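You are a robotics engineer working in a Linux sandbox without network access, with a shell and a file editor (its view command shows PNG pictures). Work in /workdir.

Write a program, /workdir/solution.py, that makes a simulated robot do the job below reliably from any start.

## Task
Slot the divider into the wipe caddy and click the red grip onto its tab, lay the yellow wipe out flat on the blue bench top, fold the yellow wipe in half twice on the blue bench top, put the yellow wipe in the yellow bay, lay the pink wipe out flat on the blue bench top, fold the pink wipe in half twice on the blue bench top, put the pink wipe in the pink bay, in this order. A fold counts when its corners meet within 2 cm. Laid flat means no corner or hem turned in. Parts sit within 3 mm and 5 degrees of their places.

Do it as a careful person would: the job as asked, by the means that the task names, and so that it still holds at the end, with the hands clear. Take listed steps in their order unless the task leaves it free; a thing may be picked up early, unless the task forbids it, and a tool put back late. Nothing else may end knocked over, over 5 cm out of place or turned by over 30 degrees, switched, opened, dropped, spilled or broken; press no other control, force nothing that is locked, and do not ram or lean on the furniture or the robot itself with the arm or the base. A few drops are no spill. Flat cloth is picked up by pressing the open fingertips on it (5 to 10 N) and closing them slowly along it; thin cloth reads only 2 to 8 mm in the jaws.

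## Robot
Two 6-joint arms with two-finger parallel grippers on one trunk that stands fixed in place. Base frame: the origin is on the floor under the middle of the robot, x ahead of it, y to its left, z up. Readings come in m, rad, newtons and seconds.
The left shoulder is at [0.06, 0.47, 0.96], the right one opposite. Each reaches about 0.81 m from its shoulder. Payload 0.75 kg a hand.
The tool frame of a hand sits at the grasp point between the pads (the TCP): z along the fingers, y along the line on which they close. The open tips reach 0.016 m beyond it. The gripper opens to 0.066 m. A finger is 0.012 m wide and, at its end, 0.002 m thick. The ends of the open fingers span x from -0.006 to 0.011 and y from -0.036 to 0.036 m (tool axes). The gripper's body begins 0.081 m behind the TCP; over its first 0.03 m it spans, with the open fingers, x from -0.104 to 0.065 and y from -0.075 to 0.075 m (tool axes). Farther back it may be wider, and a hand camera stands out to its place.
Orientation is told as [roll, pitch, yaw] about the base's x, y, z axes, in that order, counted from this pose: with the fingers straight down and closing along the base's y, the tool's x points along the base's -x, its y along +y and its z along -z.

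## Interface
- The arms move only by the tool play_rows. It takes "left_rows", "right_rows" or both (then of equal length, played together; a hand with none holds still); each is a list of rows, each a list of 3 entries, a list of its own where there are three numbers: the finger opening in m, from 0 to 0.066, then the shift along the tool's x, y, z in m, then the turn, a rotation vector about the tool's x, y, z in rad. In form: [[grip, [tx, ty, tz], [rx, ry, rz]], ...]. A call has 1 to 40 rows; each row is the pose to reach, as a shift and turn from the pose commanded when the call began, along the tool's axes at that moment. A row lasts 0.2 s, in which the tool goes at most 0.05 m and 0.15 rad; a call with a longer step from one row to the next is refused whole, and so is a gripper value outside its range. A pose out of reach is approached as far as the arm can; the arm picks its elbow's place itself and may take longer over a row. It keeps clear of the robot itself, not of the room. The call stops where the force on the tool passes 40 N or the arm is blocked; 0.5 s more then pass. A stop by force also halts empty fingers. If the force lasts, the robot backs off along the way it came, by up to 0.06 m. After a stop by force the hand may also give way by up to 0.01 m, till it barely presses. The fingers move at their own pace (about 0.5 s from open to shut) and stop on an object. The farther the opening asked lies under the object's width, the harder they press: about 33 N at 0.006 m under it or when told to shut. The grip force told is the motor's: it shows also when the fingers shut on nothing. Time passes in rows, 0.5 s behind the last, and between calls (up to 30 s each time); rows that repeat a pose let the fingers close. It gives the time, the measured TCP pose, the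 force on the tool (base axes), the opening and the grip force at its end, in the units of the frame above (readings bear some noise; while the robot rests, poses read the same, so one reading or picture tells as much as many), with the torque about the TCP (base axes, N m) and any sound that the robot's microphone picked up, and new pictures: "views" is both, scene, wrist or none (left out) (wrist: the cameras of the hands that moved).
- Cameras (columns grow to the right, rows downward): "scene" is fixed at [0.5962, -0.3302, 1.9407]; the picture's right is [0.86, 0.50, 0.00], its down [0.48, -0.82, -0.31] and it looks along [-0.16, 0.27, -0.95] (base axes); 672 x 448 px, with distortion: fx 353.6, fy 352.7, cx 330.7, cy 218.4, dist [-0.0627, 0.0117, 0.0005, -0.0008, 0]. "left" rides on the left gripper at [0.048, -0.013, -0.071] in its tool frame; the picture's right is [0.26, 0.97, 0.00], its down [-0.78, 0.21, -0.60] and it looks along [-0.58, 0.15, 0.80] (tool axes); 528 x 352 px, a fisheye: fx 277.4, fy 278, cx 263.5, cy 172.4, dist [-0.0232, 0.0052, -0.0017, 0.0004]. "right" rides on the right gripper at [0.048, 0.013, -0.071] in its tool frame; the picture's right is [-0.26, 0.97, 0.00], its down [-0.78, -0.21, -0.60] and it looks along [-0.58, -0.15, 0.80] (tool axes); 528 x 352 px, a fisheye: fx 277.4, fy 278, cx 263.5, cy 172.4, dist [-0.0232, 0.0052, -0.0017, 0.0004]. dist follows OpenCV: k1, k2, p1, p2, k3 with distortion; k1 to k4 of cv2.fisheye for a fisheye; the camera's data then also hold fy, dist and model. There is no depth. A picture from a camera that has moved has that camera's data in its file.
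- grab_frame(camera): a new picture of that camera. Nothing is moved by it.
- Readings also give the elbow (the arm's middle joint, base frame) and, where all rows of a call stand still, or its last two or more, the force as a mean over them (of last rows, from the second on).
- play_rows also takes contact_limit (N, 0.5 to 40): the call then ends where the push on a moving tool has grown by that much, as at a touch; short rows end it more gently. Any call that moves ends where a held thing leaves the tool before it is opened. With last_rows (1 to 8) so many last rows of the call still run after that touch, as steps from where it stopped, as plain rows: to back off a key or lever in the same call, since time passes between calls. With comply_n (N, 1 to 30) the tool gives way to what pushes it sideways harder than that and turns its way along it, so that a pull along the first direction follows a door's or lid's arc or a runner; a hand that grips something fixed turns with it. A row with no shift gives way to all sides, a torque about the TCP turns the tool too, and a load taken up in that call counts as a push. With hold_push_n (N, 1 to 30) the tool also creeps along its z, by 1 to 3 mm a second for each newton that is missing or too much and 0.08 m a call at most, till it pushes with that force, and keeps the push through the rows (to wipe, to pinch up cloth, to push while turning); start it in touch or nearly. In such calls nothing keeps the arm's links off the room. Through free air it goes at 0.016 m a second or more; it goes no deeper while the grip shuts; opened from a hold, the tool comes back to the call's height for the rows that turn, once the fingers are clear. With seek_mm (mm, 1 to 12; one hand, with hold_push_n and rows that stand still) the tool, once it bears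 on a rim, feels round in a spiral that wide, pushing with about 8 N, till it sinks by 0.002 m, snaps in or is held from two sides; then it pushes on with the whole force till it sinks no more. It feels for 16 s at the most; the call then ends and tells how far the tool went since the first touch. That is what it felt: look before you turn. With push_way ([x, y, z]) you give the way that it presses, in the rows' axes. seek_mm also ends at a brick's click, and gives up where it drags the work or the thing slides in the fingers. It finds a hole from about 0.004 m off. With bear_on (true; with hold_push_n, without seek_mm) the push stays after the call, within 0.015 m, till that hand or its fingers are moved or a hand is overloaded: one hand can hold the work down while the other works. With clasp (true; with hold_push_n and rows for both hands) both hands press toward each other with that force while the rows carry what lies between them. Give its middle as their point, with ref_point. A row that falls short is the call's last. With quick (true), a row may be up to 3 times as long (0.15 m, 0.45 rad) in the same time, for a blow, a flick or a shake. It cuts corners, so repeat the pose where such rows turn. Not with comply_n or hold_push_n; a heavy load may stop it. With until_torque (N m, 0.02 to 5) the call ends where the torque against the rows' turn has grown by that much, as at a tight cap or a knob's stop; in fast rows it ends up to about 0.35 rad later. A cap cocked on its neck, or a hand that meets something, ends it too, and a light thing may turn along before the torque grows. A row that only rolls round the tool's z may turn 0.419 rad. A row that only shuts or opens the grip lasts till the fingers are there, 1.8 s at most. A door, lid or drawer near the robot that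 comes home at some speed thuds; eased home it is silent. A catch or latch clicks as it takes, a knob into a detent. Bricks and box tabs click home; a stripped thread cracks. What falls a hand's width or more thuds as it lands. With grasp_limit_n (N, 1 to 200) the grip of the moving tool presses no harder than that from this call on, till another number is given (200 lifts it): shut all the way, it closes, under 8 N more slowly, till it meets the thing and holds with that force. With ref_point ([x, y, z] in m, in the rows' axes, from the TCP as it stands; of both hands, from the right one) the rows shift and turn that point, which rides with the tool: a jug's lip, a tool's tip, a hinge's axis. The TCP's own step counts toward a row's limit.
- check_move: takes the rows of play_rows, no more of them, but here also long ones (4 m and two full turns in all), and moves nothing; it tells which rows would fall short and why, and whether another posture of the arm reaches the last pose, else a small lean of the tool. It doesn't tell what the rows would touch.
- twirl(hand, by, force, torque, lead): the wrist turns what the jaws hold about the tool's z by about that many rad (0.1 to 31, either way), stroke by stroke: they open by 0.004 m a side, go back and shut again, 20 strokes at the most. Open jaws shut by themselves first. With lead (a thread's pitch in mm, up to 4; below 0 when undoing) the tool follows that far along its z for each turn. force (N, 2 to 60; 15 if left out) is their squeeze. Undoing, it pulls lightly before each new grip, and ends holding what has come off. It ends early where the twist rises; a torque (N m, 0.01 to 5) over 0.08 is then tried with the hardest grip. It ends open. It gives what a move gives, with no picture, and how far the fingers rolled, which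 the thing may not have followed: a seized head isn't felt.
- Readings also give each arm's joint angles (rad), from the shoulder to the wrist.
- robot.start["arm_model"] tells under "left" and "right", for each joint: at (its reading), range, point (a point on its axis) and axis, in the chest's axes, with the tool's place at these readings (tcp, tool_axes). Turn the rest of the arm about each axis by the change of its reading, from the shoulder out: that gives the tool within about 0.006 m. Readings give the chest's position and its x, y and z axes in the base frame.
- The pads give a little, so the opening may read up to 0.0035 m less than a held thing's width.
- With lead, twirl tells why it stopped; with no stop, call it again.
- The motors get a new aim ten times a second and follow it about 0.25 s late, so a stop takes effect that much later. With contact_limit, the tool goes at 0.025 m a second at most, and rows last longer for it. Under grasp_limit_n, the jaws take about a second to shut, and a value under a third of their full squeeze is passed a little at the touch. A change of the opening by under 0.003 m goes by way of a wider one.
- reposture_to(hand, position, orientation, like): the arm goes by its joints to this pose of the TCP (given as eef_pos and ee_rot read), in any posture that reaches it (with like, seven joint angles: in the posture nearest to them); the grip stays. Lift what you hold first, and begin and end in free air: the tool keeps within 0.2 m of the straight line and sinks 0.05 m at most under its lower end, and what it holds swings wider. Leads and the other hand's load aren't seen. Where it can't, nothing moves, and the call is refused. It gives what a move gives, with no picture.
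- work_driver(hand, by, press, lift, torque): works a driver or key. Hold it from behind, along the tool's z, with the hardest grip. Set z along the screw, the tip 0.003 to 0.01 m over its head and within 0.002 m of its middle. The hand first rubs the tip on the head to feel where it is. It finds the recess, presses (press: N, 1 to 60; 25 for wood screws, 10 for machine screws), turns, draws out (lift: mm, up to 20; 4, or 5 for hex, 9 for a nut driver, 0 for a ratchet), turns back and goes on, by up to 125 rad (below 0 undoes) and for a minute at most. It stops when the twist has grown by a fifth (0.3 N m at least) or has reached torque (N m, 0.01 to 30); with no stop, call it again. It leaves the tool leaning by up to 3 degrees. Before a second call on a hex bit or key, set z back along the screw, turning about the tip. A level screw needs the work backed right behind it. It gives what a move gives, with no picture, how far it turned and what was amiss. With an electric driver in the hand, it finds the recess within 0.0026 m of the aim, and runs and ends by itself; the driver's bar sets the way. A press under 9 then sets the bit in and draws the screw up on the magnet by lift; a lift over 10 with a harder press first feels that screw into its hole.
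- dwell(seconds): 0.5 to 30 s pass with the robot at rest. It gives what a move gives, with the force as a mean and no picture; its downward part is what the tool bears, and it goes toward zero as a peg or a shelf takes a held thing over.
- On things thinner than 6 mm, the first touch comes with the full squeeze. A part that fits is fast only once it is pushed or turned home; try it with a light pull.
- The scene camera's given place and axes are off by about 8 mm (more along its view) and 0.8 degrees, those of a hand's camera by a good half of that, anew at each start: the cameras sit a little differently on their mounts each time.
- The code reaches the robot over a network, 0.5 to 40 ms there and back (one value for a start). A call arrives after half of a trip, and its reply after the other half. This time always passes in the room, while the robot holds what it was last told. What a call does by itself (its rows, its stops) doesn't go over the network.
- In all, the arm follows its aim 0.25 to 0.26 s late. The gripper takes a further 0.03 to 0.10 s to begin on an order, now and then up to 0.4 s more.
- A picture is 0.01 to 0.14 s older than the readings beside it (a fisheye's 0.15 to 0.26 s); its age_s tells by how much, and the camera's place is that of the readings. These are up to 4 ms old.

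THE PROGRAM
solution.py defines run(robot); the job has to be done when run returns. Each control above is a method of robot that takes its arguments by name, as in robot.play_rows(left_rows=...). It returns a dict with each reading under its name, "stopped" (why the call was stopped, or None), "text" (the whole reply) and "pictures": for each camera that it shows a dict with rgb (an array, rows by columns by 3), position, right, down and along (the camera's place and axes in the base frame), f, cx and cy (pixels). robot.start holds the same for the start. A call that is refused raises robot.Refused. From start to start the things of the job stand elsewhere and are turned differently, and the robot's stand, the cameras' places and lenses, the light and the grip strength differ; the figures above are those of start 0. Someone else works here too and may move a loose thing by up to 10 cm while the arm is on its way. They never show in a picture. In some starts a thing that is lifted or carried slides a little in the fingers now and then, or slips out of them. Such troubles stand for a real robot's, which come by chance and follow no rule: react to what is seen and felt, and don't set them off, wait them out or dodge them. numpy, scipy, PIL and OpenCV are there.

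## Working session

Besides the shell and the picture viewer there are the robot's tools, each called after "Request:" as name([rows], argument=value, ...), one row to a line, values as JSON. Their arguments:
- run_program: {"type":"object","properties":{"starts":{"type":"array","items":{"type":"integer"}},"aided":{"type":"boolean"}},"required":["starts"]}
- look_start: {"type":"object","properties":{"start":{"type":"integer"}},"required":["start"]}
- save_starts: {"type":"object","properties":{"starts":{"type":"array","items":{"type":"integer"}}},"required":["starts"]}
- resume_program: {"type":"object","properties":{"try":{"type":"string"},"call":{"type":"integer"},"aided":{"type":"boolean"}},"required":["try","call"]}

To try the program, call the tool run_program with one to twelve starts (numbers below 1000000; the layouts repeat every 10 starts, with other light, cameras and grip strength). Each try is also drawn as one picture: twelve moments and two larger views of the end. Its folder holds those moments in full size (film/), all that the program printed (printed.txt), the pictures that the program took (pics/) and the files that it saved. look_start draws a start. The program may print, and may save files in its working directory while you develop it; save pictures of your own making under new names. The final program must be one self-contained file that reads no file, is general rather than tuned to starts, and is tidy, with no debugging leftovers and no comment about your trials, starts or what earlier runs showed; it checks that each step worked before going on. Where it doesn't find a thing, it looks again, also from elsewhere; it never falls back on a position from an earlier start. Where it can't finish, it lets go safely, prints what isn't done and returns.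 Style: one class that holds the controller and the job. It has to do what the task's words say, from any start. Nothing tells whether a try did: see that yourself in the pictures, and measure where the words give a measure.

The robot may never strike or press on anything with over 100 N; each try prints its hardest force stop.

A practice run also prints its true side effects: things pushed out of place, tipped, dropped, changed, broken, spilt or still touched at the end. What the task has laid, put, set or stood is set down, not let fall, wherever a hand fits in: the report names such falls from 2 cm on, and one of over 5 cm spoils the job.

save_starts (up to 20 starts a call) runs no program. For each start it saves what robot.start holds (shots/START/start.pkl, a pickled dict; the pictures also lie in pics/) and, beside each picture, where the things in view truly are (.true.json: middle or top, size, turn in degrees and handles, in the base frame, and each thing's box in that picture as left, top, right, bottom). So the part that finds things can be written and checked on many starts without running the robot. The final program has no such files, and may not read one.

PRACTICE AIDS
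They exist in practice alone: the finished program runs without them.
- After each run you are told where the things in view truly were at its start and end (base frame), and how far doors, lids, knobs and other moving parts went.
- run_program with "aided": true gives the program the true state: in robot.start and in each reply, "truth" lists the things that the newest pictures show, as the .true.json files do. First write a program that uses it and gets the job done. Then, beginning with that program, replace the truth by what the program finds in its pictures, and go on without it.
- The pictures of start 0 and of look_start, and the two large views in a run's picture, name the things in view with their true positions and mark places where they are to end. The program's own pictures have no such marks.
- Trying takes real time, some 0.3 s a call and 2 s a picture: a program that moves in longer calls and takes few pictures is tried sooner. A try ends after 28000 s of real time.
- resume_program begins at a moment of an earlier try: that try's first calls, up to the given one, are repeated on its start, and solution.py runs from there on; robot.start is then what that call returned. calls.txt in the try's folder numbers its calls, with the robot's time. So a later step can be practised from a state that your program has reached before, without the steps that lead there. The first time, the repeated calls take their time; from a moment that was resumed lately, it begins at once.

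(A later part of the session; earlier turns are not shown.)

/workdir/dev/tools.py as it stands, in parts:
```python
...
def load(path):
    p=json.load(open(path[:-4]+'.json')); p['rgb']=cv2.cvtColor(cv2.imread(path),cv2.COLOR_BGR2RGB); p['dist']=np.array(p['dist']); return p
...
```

```bash
cd /workdir; cat dev/fold.py dev/shape.py
```

```text
    # ------------------------------------------------------------ folding and stowing a wipe

    def fold_over(self, quad):
        """Lays the near edge of the flat wipe on the far one, a hand beside each corner."""
        near, aside = {"right": 0, "left": 3}, 0.03
        across = unit(quad.corners[3] - quad.corners[0])
        back = heading(across) + np.pi / 2

        def pinch_at(hand, corner):
            return self.pinch_pose(hand, corner - SIDE[hand] * aside * across, back, back - SIDE[hand] * np.pi / 2, HEM, 0.1)

        self.hover({hand: pinch_at(hand, quad.corners[near[hand]]) for hand in HANDS})
        poses = {hand: pinch_at(hand, self.sight_corner(hand, quad.corners[near[hand]], way(back), SIDE[hand] * across))
                 for hand in HANDS}
        self.pinch(poses, HEM[0] + HEM[1], dict.fromkeys(HANDS, back))
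        axes = {hand: poses[hand][1] for hand in HANDS}
        retreat = min(self.tip(hand)[0] for hand in HANDS) - NEAREST
        tops = {hand: at(self.tip(hand), BENCH_Z + 0.13) + retreat * way(back) for hand in HANDS}
        self.lead({hand: [tops[hand]] for hand in HANDS}, axes, hold=2)
        goals = {hand: tops[hand] - 0.205 * way(back) + SIDE[hand] * aside * across for hand in HANDS}
        for marks in FIRST_FOLD:
            goals = {hand: self.sight_corner(hand, goals[hand], -way(back), SIDE[hand] * across) for hand in HANDS}
            along = unit(goals["left"] - goals["right"])
            ahead = np.cross(along, UP)
            self.lead({hand: [at(goals[hand], BENCH_Z + z) - SIDE[hand] * (aside - 0.0015) * along - short * ahead
                              for short, z in marks] for hand in HANDS},
                      {hand: rot_z(heading(along) - heading(across)) @ axes[hand] for hand in HANDS}, speed=0.08, hold=2)
        log('laid', [rel(self, h, truth(self, h))  for h in HANDS], [(1000 * (self.pose(h)[0] - self.target(h)[0])).round() for h in HANDS])  # dev
        self.let_go(dict.fromkeys(HANDS, heading(ahead)))
        for hand in HANDS: self.anchor(hand); self.look(hand)  # dev

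    def slide(self, routes, width):
        """Sets the fingertips down on the folded wipe and slides it over the bench, through lists of poses."""
        self.hover({hand: route[0] for hand, route in routes.items()}, grip=width)
        for part, push in ((slice(1), 2.0), (slice(1), SLIDE_PUSH), (slice(1, None), SLIDE_PUSH)):
            if self.glide({hand: route[part] for hand, route in routes.items()}, speed=0.07, pushes=dict.fromkeys(routes, push), hold=1):
                raise RuntimeError("the move was stopped")
        log('slid', {h: (1000 * (self.pose(h)[0] - routes[h][-1][0])).round(1) for h in routes})  # dev
        self.rise(*routes)

    def turn_strip(self, strip):
        """Turns the wipe that is folded once so that it runs away from the robot, its hems toward the caddy."""
        centre = at(strip.corners.mean(0), BENCH_Z + 0.002)
        length = heading(strip.corners[2:].mean(0) - strip.corners[:2].mean(0))
        goal = np.array([self.site[0] + 0.01 + WIPE / 2, np.clip(0, self.wall + 0.14, self.wall + 0.18), centre[2]])
        routes = {hand: [] for hand in HANDS}
        for t, hand in product(np.linspace(0, 1, 9), HANDS):
            angle = (1 - t) * length
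            middle = between([centre, [goal[0], self.wall + 0.18, goal[2]], goal], np.interp(t, [0, 0.4, 0.6, 1], [0, 1, 1, 2]))
            routes[hand].append(self.stance(hand, middle + SIDE[hand] * 0.1 * way(angle), angle - SIDE[hand] * np.pi / 2, least=0.2))
        log('room', [self.clearance({h: routes[h][k] for h in HANDS}).round(3) for k in range(9)])  # dev
        self.slide(routes, 0.0)

    def squeeze_pose(self, hand, corner, out):
        """The pose with a fingertip on the bench on either side of a corner that points toward out; or None."""
        pose = self.stance(hand, at(corner, BENCH_Z) - SQUEEZE_DEPTH * way(out), out + np.pi, True)
        return pose and (pose[0] - FINGER_MIDDLE * pose[1][:, 0], pose[1])

    def fold_again(self, strip):
        """Lays the near end of the strip on the far one.

        The left hand pinches it beside the first fold. The right one squeezes the two loose corners from
        their sides, which alone catches the lower one too. They stay curled back until they are let go."""
        near = {"right": 0, "left": 3}
        across = unit(strip.corners[3] - strip.corners[0])
        ahead = np.cross(across, UP)
        back, out = heading(-ahead), heading(-ahead - across)

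        def pinch_at(hand, corner):
            if hand == "right":
                return self.squeeze_pose(hand, corner, out)
            return self.pinch_pose(hand, corner - 0.02 * across, back, back - np.pi / 2, SPINE, 0.45)

        self.hover({hand: pinch_at(hand, strip.corners[near[hand]]) for hand in HANDS}, 0.035)
        poses = {hand: pinch_at(hand, self.sight_corner(hand, strip.corners[near[hand]], -ahead, SIDE[hand] * across))
                 for hand in HANDS}
        log('room', self.clearance(poses))  # dev
        self.pinch({"right": poses["right"]}, SQUEEZE_WIDTH, push=SQUEEZE_PUSH)
        self.pinch({"left": poses["left"]}, SPINE[0] + SPINE[1], {"left": back})
        log('held', rel(self, 'right', truth(self, 'right')))  # dev
        starts = {hand: at(self.tip(hand), BENCH_Z) + (self.tip("right") - self.tip(hand)) @ ahead * ahead for hand in HANDS}
        length = 0.215
        for short, lead, z, share in SECOND_FOLD:
            self.lead({hand: [starts[hand] + (length - short + lead * (hand == "left")) * ahead + z * UP] for hand in HANDS},
                      {"left": poses["left"][1], "right": attitude(out + np.pi - share * np.pi / 2)}, speed=0.08, hold=2)
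            log('at', self.opening('right'), rel(self, 'right', truth(self, 'right')), 'room %.3f' % self.clearance({h: self.target(h) for h in HANDS}))  # dev
            if short == length:
                length = (self.sight_corner("left", starts["left"] + length * ahead, ahead, across) - starts["left"]) @ ahead
        self.set_grip(dict.fromkeys(HANDS, 0.03), rows=3, hold=2)
        self.rise(*HANDS, by=0.02 * ahead)
        self.facing = back
        for hand in HANDS: self.anchor(hand); self.look(hand)  # dev

    def stow_plan(self):
        """Where the pack is to lie before it is drawn into its bay, and the heading in which its fold is to face."""
        for skew in np.arange(0, 0.65, 0.1):
            out = self.caddy[2] - np.pi / 2 + skew
            fold = placed(self.caddy, [BAY_X[self.colour] - 0.1 * skew, CADDY_SIZE[1] / 2 + 0.05 + 0.05 * skew, BENCH_Z])
            pose = self.pinch_pose("right", fold, out, out + np.pi / 2, SPINE)
            if pose is not None and pose[1][2, 2] < -0.74:
                break
        return fold - WIPE / 4 * way(out), out

    def slide_pack(self, start, goal, spin):
        """Slides and turns the pack with the open fingers of the hand that reaches it best."""
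        options, shares = [], np.linspace(0, 1, 9)
        for hand, lead in product(HANDS, (0.0, 0.3, -0.3)):
            yaws = self.bearing(hand, goal) + (shares - 0.5) * spin + lead
            route = [self.stance(hand, at(spot, BENCH_Z + 0.006), yaw, True) for spot, yaw in zip(between([start, goal], shares), yaws)]
            if all(pose is not None and self.clearance({hand: pose}) > 0.01 for pose in route):
                options.append((max(axes[2, 2] for _, axes in route), hand, route))
        if not options:
            raise RuntimeError("the wipe is out of reach")
        _, hand, route = min(options, key=lambda option: option[0])
        self.park([OTHER[hand]])
        self.slide({hand: route}, OPEN)

    def turn_pack(self, pack):
        """Slides the wipe that is folded twice up to its bay, the second fold first."""
        centre, out = at(pack.corners.mean(0), BENCH_Z), side_facing(pack, self.facing)[1]
        goal, facing = self.stow_plan()
        turned = at([min(goal[0], centre[0]), max(goal[1], self.wall + 0.125)], BENCH_Z)
        self.slide_pack(centre, turned, wrap(facing - out))
        self.facing = facing
        if np.linalg.norm(goal - turned) > 0.01:
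            self.slide_pack(turned, goal, 0.0)

    def lies_ready(self, pack):
        goal, facing = self.stow_plan()
        return measures(pack, WIPE / 2, WIPE / 2) and np.linalg.norm((pack.corners.mean(0) - goal)[:2]) < 0.025 \
            and abs(wrap(side_facing(pack, self.facing)[1] - facing)) < 0.25

    def stow(self, pack):
        """Pinches the pack by its fold, draws it over the caddy's rim and lays it in its bay."""
        fold, out = side_facing(pack, self.facing)
        route = [placed(self.caddy, [BAY_X[self.colour], y, BENCH_Z + z]) for y, z in OVER_RIM]
        pose = self.pinch_pose("right", fold, out, out + np.pi / 2, SPINE)
        self.hover({"right": pose})
        self.pinch({"right": pose}, SPINE[0] + SPINE[1], {"right": out})
        self.lead({"right": [at(self.tip("right"), BENCH_Z + 0.05)]}, {"right": pose[1]}, speed=0.08)
        self.lead({"right": route}, {"right": attitude(self.caddy[2])}, speed=0.08, hold=1)
        log('in bay', pairs(truth(self, 'right')))  # dev
        self.let_go({"right": self.caddy[2] - np.pi / 2}, 0.02, 0.004)
        self.anchor('right'); self.look('right')  # dev


# ---------------------------------------------------------------- the shape of a wipe

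def border_of(mask):
    """Evenly spaced points, counter-clockwise, round the largest part of a map mask."""
    cells = max(cv2.findContours(np.uint8(mask), cv2.RETR_EXTERNAL, cv2.CHAIN_APPROX_NONE)[0], key=len)[:, 0, ::-1]
    points = ndimage.gaussian_filter1d(map_points(np.vstack([cells, cells[:1]])), 1.0, axis=0, mode="wrap")
    run = np.r_[0, np.cumsum(np.linalg.norm(np.diff(points, axis=0), axis=1))]
    points = between(points, np.interp(np.arange(0, run[-1], CELL), run, np.arange(len(run))))
    return points if np.cross(points, np.roll(points, -1, 0))[:, 2].sum() > 0 else points[::-1]


def tips_of(mask, arm=14):
    """The pointed places of an outline, counter-clockwise: each with its point, way out and angle."""
    border = border_of(mask)
    back, ahead = (np.roll(border, side * arm, 0) - np.roll(border, side * 3, 0) for side in (1, -1))
    angles = np.arctan2(np.cross(ahead, back)[:, 2], np.sum(ahead * back, 1)) % (2 * np.pi)
    chords = np.linalg.norm(np.roll(border, arm, 0) - np.roll(border, -arm, 0), axis=1) + (angles > np.pi)
    return [SimpleNamespace(point=border[k], index=k, angle=angles[k], out=heading(-unit(back[k]) - unit(ahead[k])))
            for k in np.flatnonzero((chords == ndimage.minimum_filter1d(chords, arm + 1, mode="wrap")) & (angles < 2.5))]


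def edges_of(mask):
    """The stretches of an outline that may be a whole hem: the tips at their ends, the way they face, and their flaw."""
    border, tips, edges = border_of(mask), [tip for tip in tips_of(mask) if 0.9 < tip.angle < 2.05], []
    for first, second in zip(tips, tips[1:] + tips[:1]):
        chord = second.point - first.point
        length = np.linalg.norm(chord)
        if 0.72 * WIPE < length < 1.08 * WIPE:
            hem = np.roll(border, -first.index, 0)[:(second.index - first.index) % len(border)]
            stray = np.abs(np.cross(hem - first.point, chord)[:, 2]).max() / length
            flaw = 0.5 * abs(length - WIPE) + 0.5 * stray + 0.04 * (abs(first.angle - np.pi / 2) + abs(second.angle - np.pi / 2))
            edges += [SimpleNamespace(ends=(first, second), facing=heading(chord) - np.pi / 2, flaw=flaw)] * int(flaw < 0.08)
    return edges


def quad_of(mask):
    """The four-sided figure that fits an outline best, or None.

    Its corners run counter-clockwise from the near right one. gaps tells how far the outline
    stays from each corner, and bends how far it strays from the side that begins there."""
    border = border_of(mask)
    middle, length, width, yaw = box_of(border)
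    corners = rectangle(middle, length, width, yaw)
    corners = np.roll(corners, -np.argmin(corners[:, 0] + corners[:, 1]), 0)
    for _ in range(3):
        sides = np.roll(corners, -1, 0) - corners
        lengths = np.linalg.norm(sides, axis=1)
        along = np.einsum("nkc,kc->nk", border[:, None] - corners, sides) / lengths
        off = np.abs(np.cross(border[:, None] - corners, sides)[..., 2]) / lengths
        owned = (np.argmin(off, 1)[:, None] == np.arange(4)) & (along > 0.028) & (along < lengths - 0.028)
        if owned.sum(0).min() < 15:
            return None
        lines = [cv2.fitLine(np.float32(border[own, :2]), cv2.DIST_L1, 0, 1e-4, 1e-3)[:, 0] for own in owned.T]
        lines = np.array([[dy, -dx, dx * y - dy * x] for dx, dy, x, y in lines], float)
        meets = np.cross(np.roll(lines, 1, 0), lines)
        if np.abs(meets[:, 2]).min() < 0.5:
            return None
        corners = np.c_[meets[:, :2] / meets[:, 2:], border[:4, 2]]
    return SimpleNamespace(mask=mask, corners=corners, sides=np.linalg.norm(np.roll(corners, -1, 0) - corners, axis=1),
                           gaps=np.linalg.norm(border[:, None] - corners, axis=2).min(0), bends=np.where(owned, off, 0).max(0),
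                           outs=[heading(unit(corners[k] - corners[k - 1]) + unit(corners[k] - corners[k - 3])) for k in range(4)])


def measures(quad, depth, width):
    """Whether a four-sided figure is the rectangle of this depth and width, with nothing standing out of it."""
    return quad is not None and np.abs(quad.sides - [depth, width] * 2).max() < 0.025 and quad.bends.max() < 0.02


def side_facing(quad, toward):
    """The middle of that side of a figure which faces most nearly toward a heading, and its own heading."""
    sides = [((a + b) / 2, heading(b - a) - np.pi / 2) for a, b in zip(quad.corners, np.roll(quad.corners, -1, 0))]
    return max(sides, key=lambda side: np.cos(side[1] - toward))
```

```bash
cd /workdir; cat dev/parts.py dev/pvis.py dev/trays.py
```

```text
    # ------------------------------------------------------------ the divider and its grip

    def sight_part(self, boxes, pose, seat, spread):
        """The x, y and heading of a standing part, fitted in the right hand's picture; or None."""
        def pose_of(x):
            return placed(pose, [x[0], x[1], seat]), rot_z(pose[2] + x[2])

        self.anchor("right")
        view = self.look("right")
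        x, share = fit_part(view, boxes, pose_of, np.array(spread), part_colours(view, boxes))
        log('sight_part', (1000 * x).round(1), 'share %.2f' % share, 'truth err', part_error(np.r_[pose_of(x)[0][:2], pose[2] + x[2]], boxes))  # dev
        return np.r_[pose_of(x)[0][:2], pose[2] + x[2]] if share > 0.35 else None

    def over(self, point, yaw, level):
        """The right hand's pose with the fingertips at a point, turned by yaw or half a turn more."""
        bearing = self.bearing("right", point)
        pose = self.stance("right", point, bearing + wrap(yaw - bearing, np.pi), level)
        if pose is None:
            raise RuntimeError("the right hand cannot reach")
        return pose

    def take_part(self, boxes, pose, seat, height):
        """Looks at a part from two sides, grips it and lifts it. Gives its pose in the tool's axes, or None."""
        top = seat + boxes[-1, 0, 2] + boxes[-1, 1, 2] / 2
        self.swing({"right": self.over(at(pose, top + 0.085), pose[2] + np.pi / 2, False)}, grips={"right": OPEN})
        first = self.sight_part(boxes, pose, seat, [0.02, 0.02, 0.2])
        if first is None:
            return None
        self.swing({"right": self.over(at(first, top + 0.02), first[2], True)})
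        pose = self.sight_part(boxes, first, seat, [0.0007, 0.005, 0.05])
        if pose is None or np.linalg.norm((pose - first)[:2]) > 0.005:
            self.shift("right", 0.06 * UP)
            return None
        position, axes = self.over(at(pose, seat + height), pose[2], True)
        position, width = position - FINGER_MIDDLE * axes[:, 0], boxes[0, 1, 1]
        self.glide({"right": [(position + 0.03 * UP, axes), (position, axes)]}, grips={"right": width + 0.02}, speed=0.06)
        self.set_grip({"right": 0.0}, rows=3, hold=1)
        position, axes = self.pose("right")
        along = axes.T @ way(pose[2]) * np.sign(axes[:, 1] @ way(pose[2] + np.pi / 2)) * [1, 0, 1]
        held = (at(pose, seat) - position) @ axes * [1, 0, 1], np.column_stack([along, [0, 1, 0], np.cross(along, [0, 1, 0])])
        if self.grips_part(boxes):
            self.shift("right", (CADDY_RIM + 0.02 - seat) * UP, speed=0.08)
        log('taken', self.opening('right'))  # dev
        if self.grips_part(boxes):
            return held
        self.release_part(boxes)
        return None

    def grips_part(self, boxes):
        return -0.0033 < self.opening("right") - boxes[0, 1, 1] < 0.002

    def release_part(self, boxes):
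        self.set_grip({"right": boxes[0, 1, 1] + 0.022})
        self.shift("right", 0.07 * UP)

    def bring(self, held, seat, height):
        """Takes a held part to a height over its seat in the caddy. Gives the tool's pose for the seat."""
        for _ in range(3):
            poses = [rot_z(self.caddy[2] + side * np.pi / 2) @ held[1].T for side in (1, -1)]
            poses = [(placed(self.caddy, seat) - axes @ held[0], axes) for axes in poses]
            poses = [pose for pose in poses if self.reaches("right", *pose, 0.006)]
            if not poses:
                raise RuntimeError("the caddy is out of reach")
            position, axes = poses[0]
            self.move("right", at(self.target("right")[0], max(self.target("right")[0][2], position[2] + height)))
            self.swing({"right": (position + height * UP, axes)})
            self.anchor("right")
            seen = self.fit_caddy(self.look("right"), self.caddy)
            if seen is not None and apart(seen, self.caddy) < 0.007:
                break
            self.survey()
        return position, axes

    def work_in(self, pose, start, end, along, across):
        """Lowers what the right hand holds between two heights over its seat, rubbing it to and fro.

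        Gives whether it has come down."""
        position, axes = pose
        self.move("right", position + start * UP, axes, speed=0.05)
        angles = np.arange(int(round((start - end) / 0.004)) * 4 + 1) * np.pi / 2
        sway = np.column_stack([across * np.sin(0.6 * angles), along * np.sin(angles), np.linspace(start, end, len(angles))])
        self.glide({"right": [(position + rot_z(self.caddy[2]) @ step, axes) for step in [*sway, end * UP]]}, speed=0.04, hold=1)
        log('worked', (self.pose("right")[0][2] - position[2] - end).round(4))  # dev
        return self.pose("right")[0][2] < position[2] + end + 0.004

    def press_home(self, pose, force):
        """Presses what the right hand holds onto its seat. Gives how far above it the hand stays."""
        self.move("right", *pose, speed=0.04)
        self.play({"right": [self.goal["right"]] * 3}, pushes={"right": force * np.arange(1, 4) / 3}, hold=1)
        height = self.pose("right")[0][2] - pose[0][2]
        self.play({"right": [self.goal["right"]]})
        log('home', height)  # dev
        return height

    def slot_divider(self):
        """Takes the divider from its rest and works it down into the caddy's slots."""
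        for _ in range(TRIES):
            pose = find_divider(self.survey(), self.bench, self.caddy)
            held = None if pose is None else self.take_part(DIVIDER, pose, REST_SEAT, 0.034)
            if held is not None:
                break
        else:
            raise RuntimeError("the divider could not be picked up")
        for attempt in range(TRIES):
            pose = self.bring(held, CADDY_FLOOR * UP, 0.06)
            show(self, DIVIDER, 'above')  # dev
            if not self.grips_part(DIVIDER):
                raise RuntimeError("the divider has slipped out of the fingers")
            if self.work_in(pose, 0.042, 0.022, 0.003 + 0.001 * attempt, 0.0015 * attempt) and self.press_home(pose, 6) < 0.009:
                position, axes = self.pose("right")
                self.tab = (position + axes @ held[0] - at(self.caddy, 0)) @ rot_z(self.caddy[2])
                self.release_part(DIVIDER)
                return
        raise RuntimeError("the divider does not go into its slots")

    def click_grip(self):
        """Takes the red grip and presses it onto the divider's tab until it snaps."""
        for attempt in range(2 * TRIES):
            pose = find_grip(self.survey(), self.bench)
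            held = None if pose is None else self.take_part(GRIP, pose, BENCH_Z, 0.006)
            for retry in range(0 if held is None else TRIES):
                pose = self.bring(held, at(self.tab, GRIP_SEAT), 0.035)
                show(self, GRIP, 'above')  # dev
                if not self.grips_part(GRIP):
                    break
                self.snapped = False
                if self.work_in(pose, 0.018, 0.006, 0.0015 + 0.001 * retry, 0.001 + 0.001 * retry):
                    self.press_home(pose, 12 + 6 * retry)
                if self.snapped:
                    self.release_part(GRIP)
                    return
            if self.grips_part(GRIP):
                break
        raise RuntimeError("the red grip has not clicked onto the tab")


# ---------------------------------------------------------------- the divider and its grip

def dark_of(view):
    return view.light < 0.5 * np.median(view.light[view.blue] if view.blue.any() else view.light)


def find_divider(view, bench, caddy):
    """The x, y and heading of the divider, a long pale plate in a black rest, or None."""
    z = REST_SEAT + 0.027
    free = map_polygon(outline_of(bench, BENCH_SIZE)) & ~map_polygon(outline_of(caddy, np.add(CADDY_SIZE, 0.012)))
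    free &= ~grown(to_map(view, view.yellow | view.pink, z), 5)
    pale, dark = to_map(view, pale_of(view, 90), z) & free, to_map(view, dark_of(view), z) & free
    for rest in blobs(shrunk(grown(dark, 5), 5), 250):
        middle, length, width, yaw = box_of(map_points(np.argwhere(rest)))
        if abs(length - REST_SIZE[0]) < 0.025 and width < REST_SIZE[1] + 0.02:
            plate = map_points(np.argwhere(pale & map_polygon(rectangle(middle, 0.22, 0.07, yaw)) & grown(rest, 22)))
            along, aside = ((plate - middle) @ rot_z(yaw))[:, :2].T
            if len(plate) > 60 and np.ptp(along) > 0.1:
                return np.r_[(middle + rot_z(yaw) @ [0, np.median(aside), 0])[:2], yaw]
    return None


def find_grip(view, bench, z=BENCH_Z + GRIP_SIZE[2] / 2):
    """The x, y and heading of the red grip, or None."""
    for blob in blobs(to_map(view, view.red, z) & map_polygon(outline_of(bench, BENCH_SIZE)), 80):
        points = map_points(np.argwhere(blob))
        if len(points) < 900:
            return np.r_[points.mean(0)[:2], heading(np.linalg.eigh(np.cov(points[:, :2].T))[1][:, 1])]
    return None


def silhouette(boxes, eye):
    """Points on the outline of some boxes as seen from eye, with the edge's direction and the way out at each."""
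    lines = []
    for middle, size in boxes:
        for along, a, b in (np.roll(np.eye(3), k, 0) for k in range(3)):
            for one, other in ((a, b), (a, -b), (-a, b), (-a, -b)):
                centre, length = middle + (one + other) * size / 2, along @ size
                if ((eye - centre) @ one > 0) != ((eye - centre) @ other > 0):
                    lines += [(centre + t * length * along, along, unit(one + other))
                              for t in np.linspace(-0.4, 0.4, max(3, int(length / 0.005)))]
    return np.moveaxis(np.array(lines), 1, 0)


def fit_part(view, boxes, pose_of, spread, colours):
    """Fits the numbers x, on which a part's pose depends, to its outline. Gives x and the share of it that was seen."""
    x, share = np.zeros(len(spread)), 0.0
    for reach, scale in ((22, 6), (9, 2.5), (4, 1)):
        position, axes = pose_of(x)
        own, own_alongs, own_outs = silhouette(boxes, (view.place - position) @ axes)
        found, pixels = find_edges(view, *colours, position + own @ axes.T, own_alongs @ axes.T, own_outs @ axes.T, reach)
        if len(found) < 6:
            return x, 0.0
        seen = rays(view, pixels)

        def misfit(x):
            position, axes = pose_of(x)
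            errors = line_misfit(view, view.place, seen, position + own[found] @ axes.T, own_alongs[found] @ axes.T) / scale
            return np.r_[np.sign(errors) * np.sqrt(np.log1p(errors ** 2)), x / spread]

        result = least_squares(misfit, x, x_scale=spread, max_nfev=12)
        x, share = result.x, np.sum(np.abs(result.fun[:len(found)]) < 1) / len(own)
    return x, share


def part_colours(view, boxes):
    """What tells a part from its ground: a field that falls at its outline, the pixels in it and those round it."""
    r, g, b = np.moveaxis(view.rgb, 2, 0)
    if boxes is GRIP:
        return r - g, view.red, ~view.red & (view.light > 60)
    return r, pale_of(view, 90), view.blue | dark_of(view)

    # ------------------------------------------------------------ making room on the bench

    def intrusion(self, poses, margin):
        """How deep trays at these poses reach into the place for the wipe, widened by a margin."""
        points = tray_rims(poses)
        return np.minimum(np.minimum(self.site[0] + WIPE + margin - points[..., 0], points[..., 1] - self.wall),
                          self.site[1] + WIPE / 2 + margin - points[..., 1]).max(-1)

    def tray_grasps(self, shade, cloth):
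        """The ways to take a tray by its rim, the best first: the hand, and its pose in the tray's own frame."""
        options, near_cloth = [], grown(cloth, 15)
        for hand, side, along, flip, lean in product(HANDS, range(4), np.linspace(-0.07, 0.07, 5), (0, np.pi), np.linspace(-0.75, 0.75, 7)):
            tip = rot_z(side * np.pi / 2) @ [along, TRAY_SIZE[1 - side % 2] / 2 - 0.002, BENCH_Z + 0.012]
            axes = attitude(side * np.pi / 2 + flip, lean)
            grasp = hand, tip - TIP * axes[:, 2], axes
            if map_at(near_cloth, placed(self.trays[shade], tip)) == 0 and self.tray_poses(shade, grasp, [self.trays[shade]]):
                options.append((abs(lean) + 3 * abs(along), grasp))
        return [grasp for _, grasp in sorted(options, key=lambda option: option[0])]

    def tray_poses(self, shade, grasp, path):
        """The poses of a hand that leads a tray through a list of poses, or None where it cannot."""
        hand, position, axes = grasp
        poses = [(placed(pose, position), rot_z(pose[2]) @ axes) for pose in path]
        if all(self.reaches(hand, *pose) for pose in poses[::-1]) and all(self.clearance({hand: pose}, shade) > 0.01 for pose in poses) \
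                and np.all(np.abs(np.diff([self.joints(hand, *pose)[5] for pose in poses])) < 1.0):
            return poses
        return None

    def tray_way(self, shade, goals):
        """The way to the first of some poses to which a tray can be slid: a hand, its poses and the goal; or None."""
        view, start = self.look("scene"), self.trays[shade]
        cloth = to_map(view, view.yellow | view.pink, TRAY_RIM)
        blocked = ~map_polygon(outline_of(self.bench + [OVERHANG / 2, 0, 0], np.add(BENCH_SIZE, [OVERHANG, 0])))
        for pose, size, _ in self.boxes(shade)[1:]:
            blocked |= map_polygon(outline_of(pose, np.add(size, 0.016)))
        for wipe in blobs(cloth, 800):
            if not (wipe & map_polygon(outline_of(start, TRAY_SIZE))).any():
                blocked |= wipe

        def touches(poses):
            return np.sum(map_at(blocked, tray_rims(poses)) > 0.5, -1)

        grasps, steps = self.tray_grasps(shade, cloth), np.linspace(0, 1, 13)[:, None]
        goals = goals[touches(goals) <= touches(start)][:3000]
        while len(goals):
            paths = [start + np.minimum(steps * [1, 1, haste], 1) * (goals[0] - start) for haste in (1, 2, 4)]
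            for path, grasp in product([path for path in paths if touches(path).max() <= touches(start)], grasps):
                poses = self.tray_poses(shade, grasp, path)
                if poses:
                    return grasp[0], poses, goals[0]
            goals = goals[np.abs(goals - goals[0]).max(1) > 0.015]
        return None

    def slide_tray(self, shade, goals):
        """Slides a tray by its rim to the first of some poses to which the way is free."""
        plan = self.tray_way(shade, goals)
        if plan is None:
            return
        hand, poses, goal = plan
        log('tray', shade, self.trays[shade], goal, hand, np.arccos(-poses[0][1][2, 2]).round(2))  # dev
        self.hover({hand: poses[0]}, 0.05)
        self.look(hand)  # dev
        self.move(hand, *poses[0], grip=0.04, speed=0.06)
        self.set_grip({hand: 0.0}, rows=2, hold=1)
        log('rim', self.opening(hand), (1000 * (self.pose(hand)[0] - poses[0][0])).round(1)); self.look(hand)  # dev
        if self.holds(hand):
            self.glide({hand: poses[1:]}, speed=0.08, hold=1)
            self.trays[shade] = goal
        log('rim', self.opening(hand), (1000 * (self.pose(hand)[0] - poses[-1][0])).round(1)); self.look(hand)  # dev
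        self.set_grip({hand: 0.03}, rows=2)
        self.move(hand, *self.leaning(hand, self.tip(hand) + 0.08 * UP, self.target(hand)[1]))
        self.see_trays()

    def see_trays(self):
        """Notes where the trays stand, keeping count of how they have been turned."""
        for shade, pose in find_trays(self.survey(), self.bench, self.caddy).items():
            last = self.trays.get(shade, pose)[2]
            self.trays[shade] = np.r_[pose[:2], last + wrap(pose[2] - last, np.pi)]
        log('trays', self.trays, {k: (v['centre'], v['yaw']) for k, v in SPY.truth.items() if 'tray' in k})  # dev

    def make_room(self):
        """Chooses the place for the wipe, beside the caddy, and slides aside any tray that stands in it."""
        self.see_trays()
        self.wall = outline_of(self.caddy, CADDY_SIZE)[:, 1].max()
        near = max(outline_of(self.bench, BENCH_SIZE)[:, 0].min() + 0.025, 0.28)
        self.site = np.array([near, self.wall + WIPE / 2 + 0.06, BENCH_Z])
        for shade in list(self.trays) * 3:
            pose = self.trays[shade]
            if self.intrusion(pose, 0.03) > 0:
                self.homes.setdefault(shade, pose)
                square = wrap(self.bench[2] - pose[2], np.pi / 2)
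                moves = np.array(list(product(np.arange(-0.1, 0.4, 0.005), np.arange(-0.05, 0.35, 0.01),
                                              (0.0, square, square - np.pi / 2, square + np.pi / 2))))
                reach, intrusion = tray_rims(pose + moves)[..., 0], self.intrusion(pose + moves, 0.05)
                beyond = reach.max(-1) - self.bench[0] - BENCH_SIZE[0] / 2
                # Where no single slide makes room, the first one turns the tray's narrow way toward the robot.
                cost = 30 * np.maximum(intrusion, 0) + 5 * np.maximum(beyond, 0) + np.linalg.norm(moves * [1, 1, 0.1], axis=1) \
                    + 100 * np.ptp(reach, axis=-1) * (intrusion > 0.02)
                self.slide_tray(shade, pose + moves[np.argsort(cost)])

    def put_trays_back(self):
        """Slides the trays back to where they stood, in as many legs as it takes."""
        shares = np.array(sorted(product(np.linspace(1, 0, 5), repeat=2), key=lambda share: -sum(share))[:-1])[:, [0, 0, 1]]
        for shade, home in reversed(self.homes.items()):
            self.see_trays()
            for _ in range(TRIES):
                if apart(self.trays[shade], home) > 0.025:
                    self.slide_tray(shade, self.trays[shade] + shares * (home - self.trays[shade]))
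            if apart(self.trays[shade], home) > 0.045:
                raise RuntimeError("the %s tray is not back in its place" % shade)
```

```bash
cd /workdir; cat dev/harness.py dev/dbg.py dev/tops.py dev/multi.py lg.sh last.sh dev/off.py; cat cmd.txt; ls runs/086_start9 | head -50
```

```text
# ================================================================ development harness
import os, pickle, time, json
np.set_printoptions(precision=4, suppress=True, linewidth=220)


class Spy:
    def __init__(self, robot):
        self._r, self.start, self.Refused, self.n, self.truth, self.t = robot, robot.start, robot.Refused, 0, {}, 0
        self.f = open('log.txt', 'w'); self.job = None; self.t0 = time.time()
        self.note(robot.start)

    def note(self, reply):
        for t in reply.get('truth') or []:
            self.truth[t['name']] = t
        self.t = reply.get('time', self.t)

    def __getattr__(self, name):
        def call(**kw):
            try:
                reply = getattr(self._r, name)(**kw)
            except self.Refused as e:
                log('REFUSED', name, e); raise
            self.n += 1
            self.note(reply)
            open('texts.txt', 'a').write('## %d %s\n%s\n' % (self.n, name, reply['text']))
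            if reply.get('stopped'):
                log('STOP', reply['stopped'])
            extra = [l for l in reply['text'].split('\n') if not l.startswith(('time', 'left_', 'right_', 'left joints', 'right joints', 'chest', 'taken', 'stopped', 'stops so'))]
            if extra: log('TEXT', extra)
            return reply
        return call


def log(*a):
    print('[%d %.0fs %.0fr]' % (SPY.n, SPY.t, time.time() - SPY.t0), *a, file=SPY.f, flush=True)


def mark_of(reply):
    return ','.join('%.4f' % v for v in [*reply['left_eef_pos'], *reply['right_eef_pos'], reply['time']])


def checkpoint(job, name):
    state = {k: v for k, v in job.__dict__.items() if k not in ('robot', 'reply') and not callable(v)}
    pickle.dump((SPY.n, state), open('ck_%d.pkl' % SPY.n, 'wb'))
    open('/workdir/cks.txt', 'a').write('%s/ck_%d.pkl %s\n' % (os.getcwd(), SPY.n, mark_of(job.reply)))
    log('CHECKPOINT', name)


def keep(name, thing):
    os.makedirs('dbg', exist_ok=True)
    pickle.dump(thing, open('dbg/%03d_%s.pkl' % (SPY.n, name), 'wb'))


def start_job(robot, cls):
    global SPY
    SPY = Spy(robot)
    if 'arm_model' in robot.start and robot.start['time'] < 0.01:
        job = cls(SPY)
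    else:
        job = cls.__new__(cls)
        words = open('/workdir/resume.txt').read().split()
        mine = np.array(mark_of(robot.start).split(','), float)
        known = [l.split() for l in open('/workdir/cks.txt')]
        known = [(np.abs((np.array(m.split(','), float) - mine) * ([1] * 6 + [0.01])).max(), p) for p, m in known]
        if known and min(known)[0] < 0.002: words = [min(known)[1]]
        log('resumed', words, min(known, default=None))
        n, state = pickle.load(open(words[0], 'rb'))
        job.__dict__.update(state); job.robot, job.reply = SPY, robot.start; SPY.n = n
        job.__dict__.setdefault('trays', {}); job.__dict__.setdefault('snapped', False)
        if len(words) > 1:
            SPY.n = int(words[1])
            for h in HANDS:
                job.goal[h], job.lag[h], job.push[h] = job.read_joints(h) + job.offset[h], SAG.copy(), 0.0
                job.grip[h] = job.opening(h) if job.opening(h) > 0.009 else 0.0
                job.anchor(h)
    look = job.look
    def logged_look(camera):
        view = look(camera)
        keep(camera, dict(lens=view.lens, place=view.place, axes=view.axes, truth=dict(SPY.truth), caddy=job.caddy, bench=job.bench,
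                          pose={h: job.pose(h) for h in HANDS}, opening={h: job.opening(h) for h in HANDS}))
        return view
    job.look = logged_look
    play = job.play
    def logged_play(paths, *a, **k):
        r = play(paths, *a, **k)
        with open('plays.pkl', 'ab') as f:
            for h in paths:
                pickle.dump((SPY.n, h, job.read_joints(h), job.goal[h] - job.offset[h] - job.lag[h], job.goal[h] - job.offset[h], job.reply[h + '_wrist_force'], job.reply[h + '_moment'], k.get('hold', 0), r), f)
        return r
    job.play = logged_play
    return job


def truth(job, camera=None):
    if camera: job.look(camera)
    return np.array(SPY.truth[job.colour + ' wipe']['own_corners'])


def rel(job, h, C):
    return (1000 * (C - job.tip(h))).round(0).astype(int).tolist()


def nearest(job, p):
    C = truth(job); k = np.argmin(np.linalg.norm((C - p)[:, :2], axis=1))
    return int(k), (1000 * (C[k] - at(p, BENCH_Z))).round(0).astype(int).tolist()


def pairs(C):
    d = C[:, None] - C
    return 'xy %.0f 3d %.0f' % (1000 * np.linalg.norm(d[..., :2], axis=2).max(), 1000 * np.linalg.norm(d, axis=2).max())


def report(job, q):
    C = truth(job); t = SPY.truth[job.colour + ' wipe']; mm = lambda v: (1000 * np.array(v)).round(0).astype(int).tolist()
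    log('STATE', job.colour, mm(C - [0, 0, BENCH_Z]), 'open', t['lies_open'], 'top', mm(t['top_z'] - BENCH_Z), 'sides', mm(np.linalg.norm(C - np.roll(C, 1, 0), axis=1)), pairs(C))
    log('QUAD', None if q is None else (mm(q.corners[:, :2]), 'sides', mm(q.sides), 'gaps', mm(q.gaps), 'bends', mm(q.bends)))
    if SPY.t > SPY.start['time'] + 0.5: checkpoint(job, 'shape')


def part_truth(boxes):
    return SPY.truth['red grip' if boxes is GRIP else 'divider']


def part_error(pose, boxes):
    t = part_truth(boxes)
    return (1000 * (at(pose, 0) - at(t['centre'], 0)) @ rot_z(pose[2]))[:2].round(1), np.degrees(wrap(pose[2] - np.radians(t['yaw']), np.pi)).round(1)


def show(job, boxes, name):
    job.look('right'); t = part_truth(boxes)
    p, R = job.pose('right')
    log(name, t['centre'], t['yaw'], t['tilt'], t['foot_top_z'], 'tool err', (1000 * (p - job.target('right')[0])).round(1), job.opening('right'))


P = dict(depth=0.014, ridge=14.0, side=False, aside=0.03, arc=(((0.135, 0.10), (0.085, 0.068)), ((0.044, 0.04), (0.012, 0.02))), off=((0.02, 0.008), (0.025, 0.07)))


def begin(job):
    if job.caddy is None:
        for h in HANDS: job.anchor(h)
        log('steady', job.calibrate()); checkpoint(job, 'calibrated')


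def run(robot):
    job = start_job(robot, WipeJob)
    for k in ('homes', 'inward'): job.__dict__.setdefault(k, {})
    start = int(os.getcwd().split('start')[-1].split('_')[0])
    try:
        exec(open('/workdir/cmd.txt').read(), {**globals(), 'job': job, 'start': start})
    except Exception:
        import traceback; log(traceback.format_exc())
import sys; sys.path.insert(0,'/workdir/dev')
from show import *
# tops.py cols scale first[-last] colour runs...
cols,scale=int(sys.argv[1]),float(sys.argv[2]); a,b=map(int,(sys.argv[3].split('-')+['99999'])[:2]); ims=[]
for run in sys.argv[5:]:
    num=lambda f:int(f.split('/')[-1].split('_')[0])
    for f in sorted(glob.glob('/workdir/runs/%s/dbg/*scene.pkl'%run),key=num):
        if not a<=num(f)<=b: continue
        v=D(f); w=v.d['caddy'][1]+0.1; y0,y1=map(float,os.environ.get('Y','-0.05,0.47').split(','))
        im=top(v,x=(0.2,0.72),y=(w+y0,w+y1),px=0.002)
        for col in sys.argv[4].split(','):
          t=v.d['truth'].get(col+' wipe')
          for k,p in enumerate(t['own_corners'] if t else []):
            q=on_plane(v,project(v,np.array(p)),0.74)
            cv2.circle(im,(int((w+y1-q[1])/0.002),int((0.72-q[0])/0.002)),4,[(0,0,255),(0,255,0),(255,0,0),(255,255,255)][k],1)
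        text(im,run.split('start')[1]+':%d'%num(f)); ims.append(im)
    if os.environ.get('ROW'):
        while len(ims)%cols: ims.append(np.zeros_like(ims[0]))
ims=[cv2.resize(i,ims[0].shape[1::-1]) for i in ims]
mont(ims,cols,'/workdir/v/m.png',scale)
import sys; sys.path.insert(0,'/workdir/dev')
from show import *
# multi.py cols scale cam first[-last] runs... ; rows = runs
cols,scale,cam=int(sys.argv[1]),float(sys.argv[2]),sys.argv[3]
a,b=(sys.argv[4].split('-')+['99999'])[:2]
ims=[]
for run in sys.argv[5:]:
    for f in sorted(glob.glob('/workdir/runs/%s/dbg/*.pkl'%run),key=lambda f:int(f.split('/')[-1].split('_')[0])):
        n,c=f.split('/')[-1][:-4].split('_',1)
        if c not in cam.split(',') or not int(a)<=int(n)<=int(b): continue
        v=D(f); im=bgr(v).copy()
        if os.environ.get('T'):
            for col in os.environ['T'].split(','):
                t=v.d['truth'].get(col+' wipe')
                for k,p in enumerate(t['own_corners']): cv2.circle(im,tuple(np.int32(project(v,np.array(p))).tolist()),6,[(0,0,255),(0,255,0),(255,0,0),(255,255,255)][k],1)
        if os.environ.get('C'):
            x0,x1,y0,y1=map(int,os.environ['C'].split(',')); im=im[y0:y1,x0:x1].copy()
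        if os.environ.get('F'): im=im[::-1,::-1].copy()
        text(im,run.split('start')[1]+':'+n); ims.append(im)
mont(ims,cols,'/workdir/v/m.png',scale)
#!/bin/bash
for r in "$@"; do echo "== $r"; sed 's/np.int64//g; s/np.float64//g; s/array//g; s/  */ /g' /workdir/runs/$r/log.txt | grep -v "${V:-zzzz}" | cut -c1-${W:-200}; done
#!/bin/bash
# last.sh first cols scale cams
cd /workdir; R=$(ls runs | tail -1); V='CHECK\|trays' W=220 ./lg.sh $R | tail -n +3; [ -n "$K" ] && python3 dev/trk.py $R $K | head -n -1; F=1 python3 dev/multi.py ${2:-4} ${3:-0.7} ${4:-right,left} ${1:-0}-9999 $R
import sys; sys.path.insert(0,'/workdir/dev')
from show import *
exec(open('/workdir/solution.py').read())
def log(*a): print(*a)
def J(ck):
    job=WipeJob.__new__(WipeJob); job.__dict__.update(pickle.load(open('/workdir/runs/'+ck+'.pkl','rb'))[1]); return job
begin(job); job.slot_divider(); job.click_grip(); job.make_room()
for job.colour in ('yellow', 'pink'):
    try: job.put_away()
    except RuntimeError as e: log('FAILED', e); break
else: job.put_trays_back()
calls.txt
ck_164.pkl
ck_188.pkl
ck_211.pkl
ck_25.pkl
ck_271.pkl
ck_293.pkl
ck_315.pkl
ck_345.pkl
ck_409.pkl
ck_430.pkl
ck_453.pkl
ck_99.pkl
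dbg
film
film.png
log.txt
pics
plays.pkl
printed.txt
solution.py
texts.txt
```

```bash
cd /workdir; grep -h "STATE\|QUAD" runs/086_start9/log.txt runs/086_start8/log.txt runs/086_start2/log.txt | sed 's/QUAD (\[\[.*\]\], .sides/QUAD sides/; s/, /,/g' | cut -c1-200; python3 - <<'E'
import pickle,glob
f=sorted(glob.glob('/workdir/runs/086_start2/dbg/245*scene.pkl'))[0]
d=pickle.load(open(f,'rb'))
print(d['truth']['yellow wipe'])
E
```

```text
[99 174s 266r] STATE yellow [[318,520,5],[332,418,5],[422,281,1],[254,417,2]] open 0.29 top 54 sides [121,103,164,216] xy 261 3d 261
[99 174s 266r] QUAD None
[164 299s 860r] STATE yellow [[577,208,1],[298,178,9],[293,-90,13],[571,-83,2]] open 0.93 top 18 sides [291,281,268,278] xy 412 3d 412
[164 299s 860r] QUAD sides',[274,288,293,267],'gaps',[1,5,9,8],'bends',[3,4,2,2])
[188 339s 1009r] STATE yellow [[285,194,10],[572,196,1],[584,-93,5],[298,-89,13]] open 0.98 top 13 sides [283,287,289,286] xy 414 3d 414
[188 339s 1009r] QUAD sides',[292,288,287,288],'gaps',[12,3,4,1],'bends',[1,2,3,2])
[211 380s 1138r] STATE yellow [[580,195,1],[298,188,8],[281,-93,12],[559,-82,1]] open 0.99 top 12 sides [278,282,282,278] xy 415 3d 415
[211 380s 1138r] QUAD sides',[291,290,291,289],'gaps',[6,12,6,9],'bends',[4,1,2,1])
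[271 506s 1754r] STATE yellow [[559,177,4],[511,-103,1],[252,-96,12],[279,153,11]] open 0.88 top 24 sides [281,284,259,250] xy 411 3d 411
[271 506s 1754r] QUAD sides',[268,296,291,233],'gaps',[3,15,8,8],'bends',[20,4,2,4])
[293 545s 1891r] STATE yellow [[287,194,3],[297,-83,8],[573,-105,8],[570,173,1]] open 0.98 top 13 sides [284,277,277,278] xy 414 3d 414
[293 545s 1891r] QUAD sides',[292,285,288,291],'gaps',[14,3,7,5],'bends',[2,3,2,1])
[315 584s 2034r] STATE yellow [[569,215,4],[565,-60,1],[288,-91,6],[294,182,10]] open 0.98 top 10 sides [277,275,279,273] xy 415 3d 415
[315 584s 2034r] QUAD sides',[291,286,288,290],'gaps',[4,13,4,12],'bends',[2,2,3,1])
[345 662s 2418r] STATE yellow [[443,87,4],[392,156,1],[276,132,44],[394,83,5]] open 0.34 top 44 sides [49,86,126,134] xy 173 3d 178
[345 662s 2418r] QUAD None
[409 785s 3077r] STATE yellow [[282,-87,4],[557,-60,10],[572,215,7],[287,196,1]] open 0.98 top 11 sides [283,276,275,286] xy 419 3d 419
[409 785s 3077r] QUAD sides',[288,289,291,288],'gaps',[3,12,3,7],'bends',[2,2,2,3])
[430 825s 3224r] STATE yellow [[580,-95,9],[559,184,10],[284,191,5],[308,-80,1]] open 0.97 top 10 sides [273,280,275,272] xy 412 3d 412
[430 825s 3224r] QUAD sides',[291,288,289,292],'gaps',[17,4,10,7],'bends',[2,1,2,4])
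[453 865s 3360r] STATE yellow [[286,-94,5],[289,183,1],[566,209,1],[532,-40,1]] open 0.96 top 11 sides [252,277,278,251] xy 413 3d 413
[453 865s 3360r] QUAD sides',[287,286,291,292],'gaps',[7,39,8,11],'bends',[27,27,2,2])
[86 149s 237r] STATE yellow [[373,626,5],[381,518,5],[481,390,3],[325,536,5]] open 0.27 top 53 sides [102,108,162,214] xy 260 3d 260
[86 149s 237r] QUAD None
[109 213s 497r] STATE yellow [[256,185,23],[425,176,1],[524,218,2],[468,208,7]] open 0.29 top 39 sides [214,171,108,57] xy 270 3d 271
[109 213s 497r] QUAD None
[169 334s 1075r] STATE yellow [[521,246,1],[425,-32,1],[280,20,4],[282,273,13]] open 0.78 top 24 sides [241,294,154,253] xy 337 3d 337
[169 334s 1075r] QUAD sides',[220,293,264,265],'gaps',[3,4,4,11],'bends',[6,2,2,5])
[191 374s 1202r] STATE yellow [[522,271,1],[470,-17,1],[306,7,9],[280,286,7]] open 0.82 top 16 sides [243,293,166,280] xy 358 3d 358
[191 374s 1202r] QUAD sides',[217,285,264,292],'gaps',[14,4,3,11],'bends',[3,3,5,5])
[249 499s 1844r] STATE yellow [[512,253,6],[475,-30,1],[250,22,7],[274,259,11]] open 0.76 top 25 sides [238,285,231,238] xy 352 3d 352
[249 499s 1844r] QUAD sides',[248,284,258,221],'gaps',[2,13,5,5],'bends',[32,5,2,2])
[265 527s 1936r] STATE yellow [[510,255,3],[475,-32,1],[260,18,1],[277,260,11]] open 0.76 top 21 sides [233,289,221,243] xy 353 3d 353
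[265 527s 1936r] QUAD sides',[230,297,262,225],'gaps',[1,12,11,8],'bends',[28,4,3,3])
[288 567s 2098r] STATE yellow [[254,302,9],[280,17,8],[554,63,28],[544,326,4]] open 0.97 top 28 sides [291,286,279,264] xy 406 3d 406
[288 567s 2098r] QUAD sides',[284,290,288,290],'gaps',[1,22,8,7],'bends',[5,7,3,3])
[302 601s 2164r] STATE yellow [[254,302,9],[280,17,8],[554,63,28],[544,326,4]] open 0.97 top 28 sides [291,286,279,264] xy 406 3d 406
[302 601s 2164r] QUAD sides',[284,290,288,290],'gaps',[2,22,8,7],'bends',[5,7,4,3])
[362 730s 2793r] STATE yellow [[281,278,7],[573,277,1],[554,-16,1],[273,12,8]] open 0.96 top 15 sides [266,292,294,282] xy 401 3d 401
[362 730s 2793r] QUAD sides',[273,291,294,285],'gaps',[6,7,6,6],'bends',[3,3,2,5])
[371 750s 2843r] STATE yellow [[238,275,-33],[513,287,1],[511,-4,1],[243,-2,-31]] open 0.9 top 8 sides [277,277,291,270] xy 396 3d 397
[371 750s 2843r] QUAD sides',[264,291,253,287],'gaps',[1,9,5,1],'bends',[3,2,2,5])
[387 778s 2946r] STATE yellow [[237,274,-24],[510,284,1],[521,-3,1],[244,-6,-20]] open 0.92 top 9 sides [280,274,287,278] xy 397 3d 398
[387 778s 2946r] QUAD sides',[270,289,258,289],'gaps',[5,6,11,0],'bends',[2,2,2,8])
[409 819s 3113r] STATE yellow [[578,305,3],[296,292,9],[291,12,9],[578,19,10]] open 0.99 top 17 sides [286,282,280,287] xy 410 3d 410
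[409 819s 3113r] QUAD sides',[289,291,292,290],'gaps',[3,10,6,12],'bends',[2,6,2,3])
[86 157s 233r] STATE yellow [[377,579,7],[380,465,5],[498,380,31],[340,498,11]] open 0.19 top 80 sides [89,114,148,198] xy 233 3d 234
[86 157s 233r] QUAD None
[151 284s 851r] STATE yellow [[549,168,4],[427,-35,1],[266,-45,3],[351,220,2]] open 0.58 top 25 sides [205,237,161,278] xy 354 3d 354
[151 284s 851r] QUAD sides',[133,265,266,253],'gaps',[1,4,25,2],'bends',[17,18,5,5])
[177 328s 1017r] STATE yellow [[288,253,1],[295,-34,11],[586,-34,1],[578,254,1]] open 0.99 top 11 sides [290,287,291,288] xy 414 3d 414
[177 328s 1017r] QUAD sides',[286,287,288,290],'gaps',[7,4,2,5],'bends',[1,4,3,2])
[203 360s 1109r] STATE yellow [[496,239,9],[505,-37,2],[504,-43,1],[491,246,1]] open 0.5 top 16 sides [12,276,6,289] xy 289 3d 289
[203 360s 1109r] QUAD sides',[141,289,144,289],'gaps',[2,5,3,9],'bends',[1,2,2,4])
[213 387s 1161r] STATE yellow [[596,-25,8],[322,-40,3],[316,-40,1],[603,-19,1]] open 0.5 top 14 sides [12,274,6,288] xy 288 3d 288
[213 387s 1161r] QUAD sides',[287,144,286,142],'gaps',[4,4,11,2],'bends',[4,1,6,2])
[245 436s 1329r] STATE yellow [[536,-26,8],[519,-30,25],[503,-28,34],[542,-21,1]] open 0.27 top 34 sides [10,24,18,52] xy 40 3d 52
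[245 436s 1329r] QUAD sides',[157,143,145,151],'gaps',[8,8,4,4],'bends',[2,1,1,1])
[254 463s 1405r] STATE yellow [[482,105,7],[484,88,24],[481,73,34],[478,110,1]] open 0.26 top 34 sides [9,24,18,50] xy 37 3d 50
[254 463s 1405r] QUAD sides',[150,153,144,144],'gaps',[1,8,5,2],'bends',[1,2,2,1])
[269 490s 1516r] STATE yellow [[467,-121,12],[464,-147,22],[468,-156,29],[466,-120,5]] open 0.28 top 29 sides [7,28,12,43] xy 36 3d 43
[269 490s 1516r] QUAD sides',[147,158,143,154],'gaps',[2,8,3,2],'bends',[2,4,1,1])
[270 490s 1517r] STATE pink [[640,537,1],[575,464,1],[584,322,4],[732,508,1]] open 0.32 top 66 sides [96,98,142,238] xy 238 3d 238
[270 490s 1517r] QUAD sides',[99,146,202,249],'gaps',[15,7,12,20],'bends',[12,4,7,8])
[277 497s 1528r] STATE pink [[640,537,1],[575,464,1],[584,322,4],[732,508,1]] open 0.32 top 66 sides [96,98,142,238] xy 238 3d 238
[277 497s 1528r] QUAD sides',[79,169,205,238],'gaps',[5,10,15,20],'bends',[10,4,7,8])
[284 503s 1539r] STATE pink [[640,537,1],[575,464,1],[584,322,4],[732,508,1]] open 0.32 top 66 sides [96,98,142,238] xy 238 3d 238
[284 503s 1539r] QUAD sides',[102,145,201,250],'gaps',[17,7,12,20],'bends',[12,3,7,8])
[291 509s 1551r] STATE pink [[640,537,1],[575,464,1],[584,322,4],[732,508,1]] open 0.32 top 66 sides [96,98,142,238] xy 238 3d 238
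[291 509s 1551r] QUAD sides',[81,167,204,239],'gaps',[7,10,16,20],'bends',[9,4,7,8])
[367 682s 2352r] STATE pink [[296,-19,1],[523,-71,4],[585,218,1],[289,238,7]] open 0.89 top 26 sides [257,233,296,297] xy 388 3d 388
[367 682s 2352r] QUAD sides',[250,298,302,251],'gaps',[2,7,13,5],'bends',[8,6,4,3])
[390 724s 2516r] STATE pink [[589,-21,21],[300,-38,3],[285,253,9],[573,269,1]] open 0.99 top 21 sides [291,290,291,289] xy 411 3d 411
[390 724s 2516r] QUAD sides',[290,291,290,288],'gaps',[4,9,4,2],'bends',[2,1,2,2])
[416 756s 2634r] STATE pink [[510,-35,3],[497,-25,21],[475,255,6],[470,256,1]] open 0.51 top 21 sides [294,24,281,7] xy 294 3d 294
[416 756s 2634r] QUAD sides',[142,291,145,293],'gaps',[3,3,2,4],'bends',[1,1,1,1])
[426 783s 2712r] STATE pink [[309,-42,5],[319,-30,21],[598,-25,6],[600,-20,1]] open 0.5 top 21 sides [292,22,279,7] xy 292 3d 292
[426 783s 2712r] QUAD sides',[287,144,295,143],'gaps',[3,4,5,5],'bends',[2,1,2,1])
[458 833s 2933r] STATE pink [[521,-28,5],[530,-25,7],[523,-41,6],[526,-37,1]] open 0.26 top 20 sides [11,10,17,7] xy 17 3d 17
[458 833s 2933r] QUAD sides',[151,150,147,143],'gaps',[4,10,5,4],'bends',[1,1,1,1])
[473 870s 3055r] STATE pink [[626,83,17],[624,96,15],[628,91,3],[628,91,1]] open 0.24 top 36 sides [18,13,14,2] xy 13 3d 18
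[473 870s 3055r] QUAD sides',[136,150,124,146],'gaps',[5,4,7,2],'bends',[2,7,1,1])
[488 898s 3173r] STATE pink [[658,-141,5],[637,-117,14],[650,-122,8],[649,-121,5]] open 0.27 top 32 sides [22,33,15,3] xy 32 3d 33
[488 898s 3173r] QUAD sides',[140,151,167,143],'gaps',[1,6,16,11],'bends',[2,2,2,5])
{'name': 'yellow wipe', 'centre': [0.457, 0.037, 0.746], 'corners': [[0.542, -0.021, 0.741], [0.53, 0.114, 0.754], [0.382, 0.112, 0.741], [0.387, -0.036, 0.751]], 'top_z': 0.774, 'own_corners': [[0.536, -0.026, 0.748], [0.519, -0.03, 0.765], [0.503, -0.028, 0.774], [0.542, -0.021, 0.741]], 'lies_open': 0.27}
```

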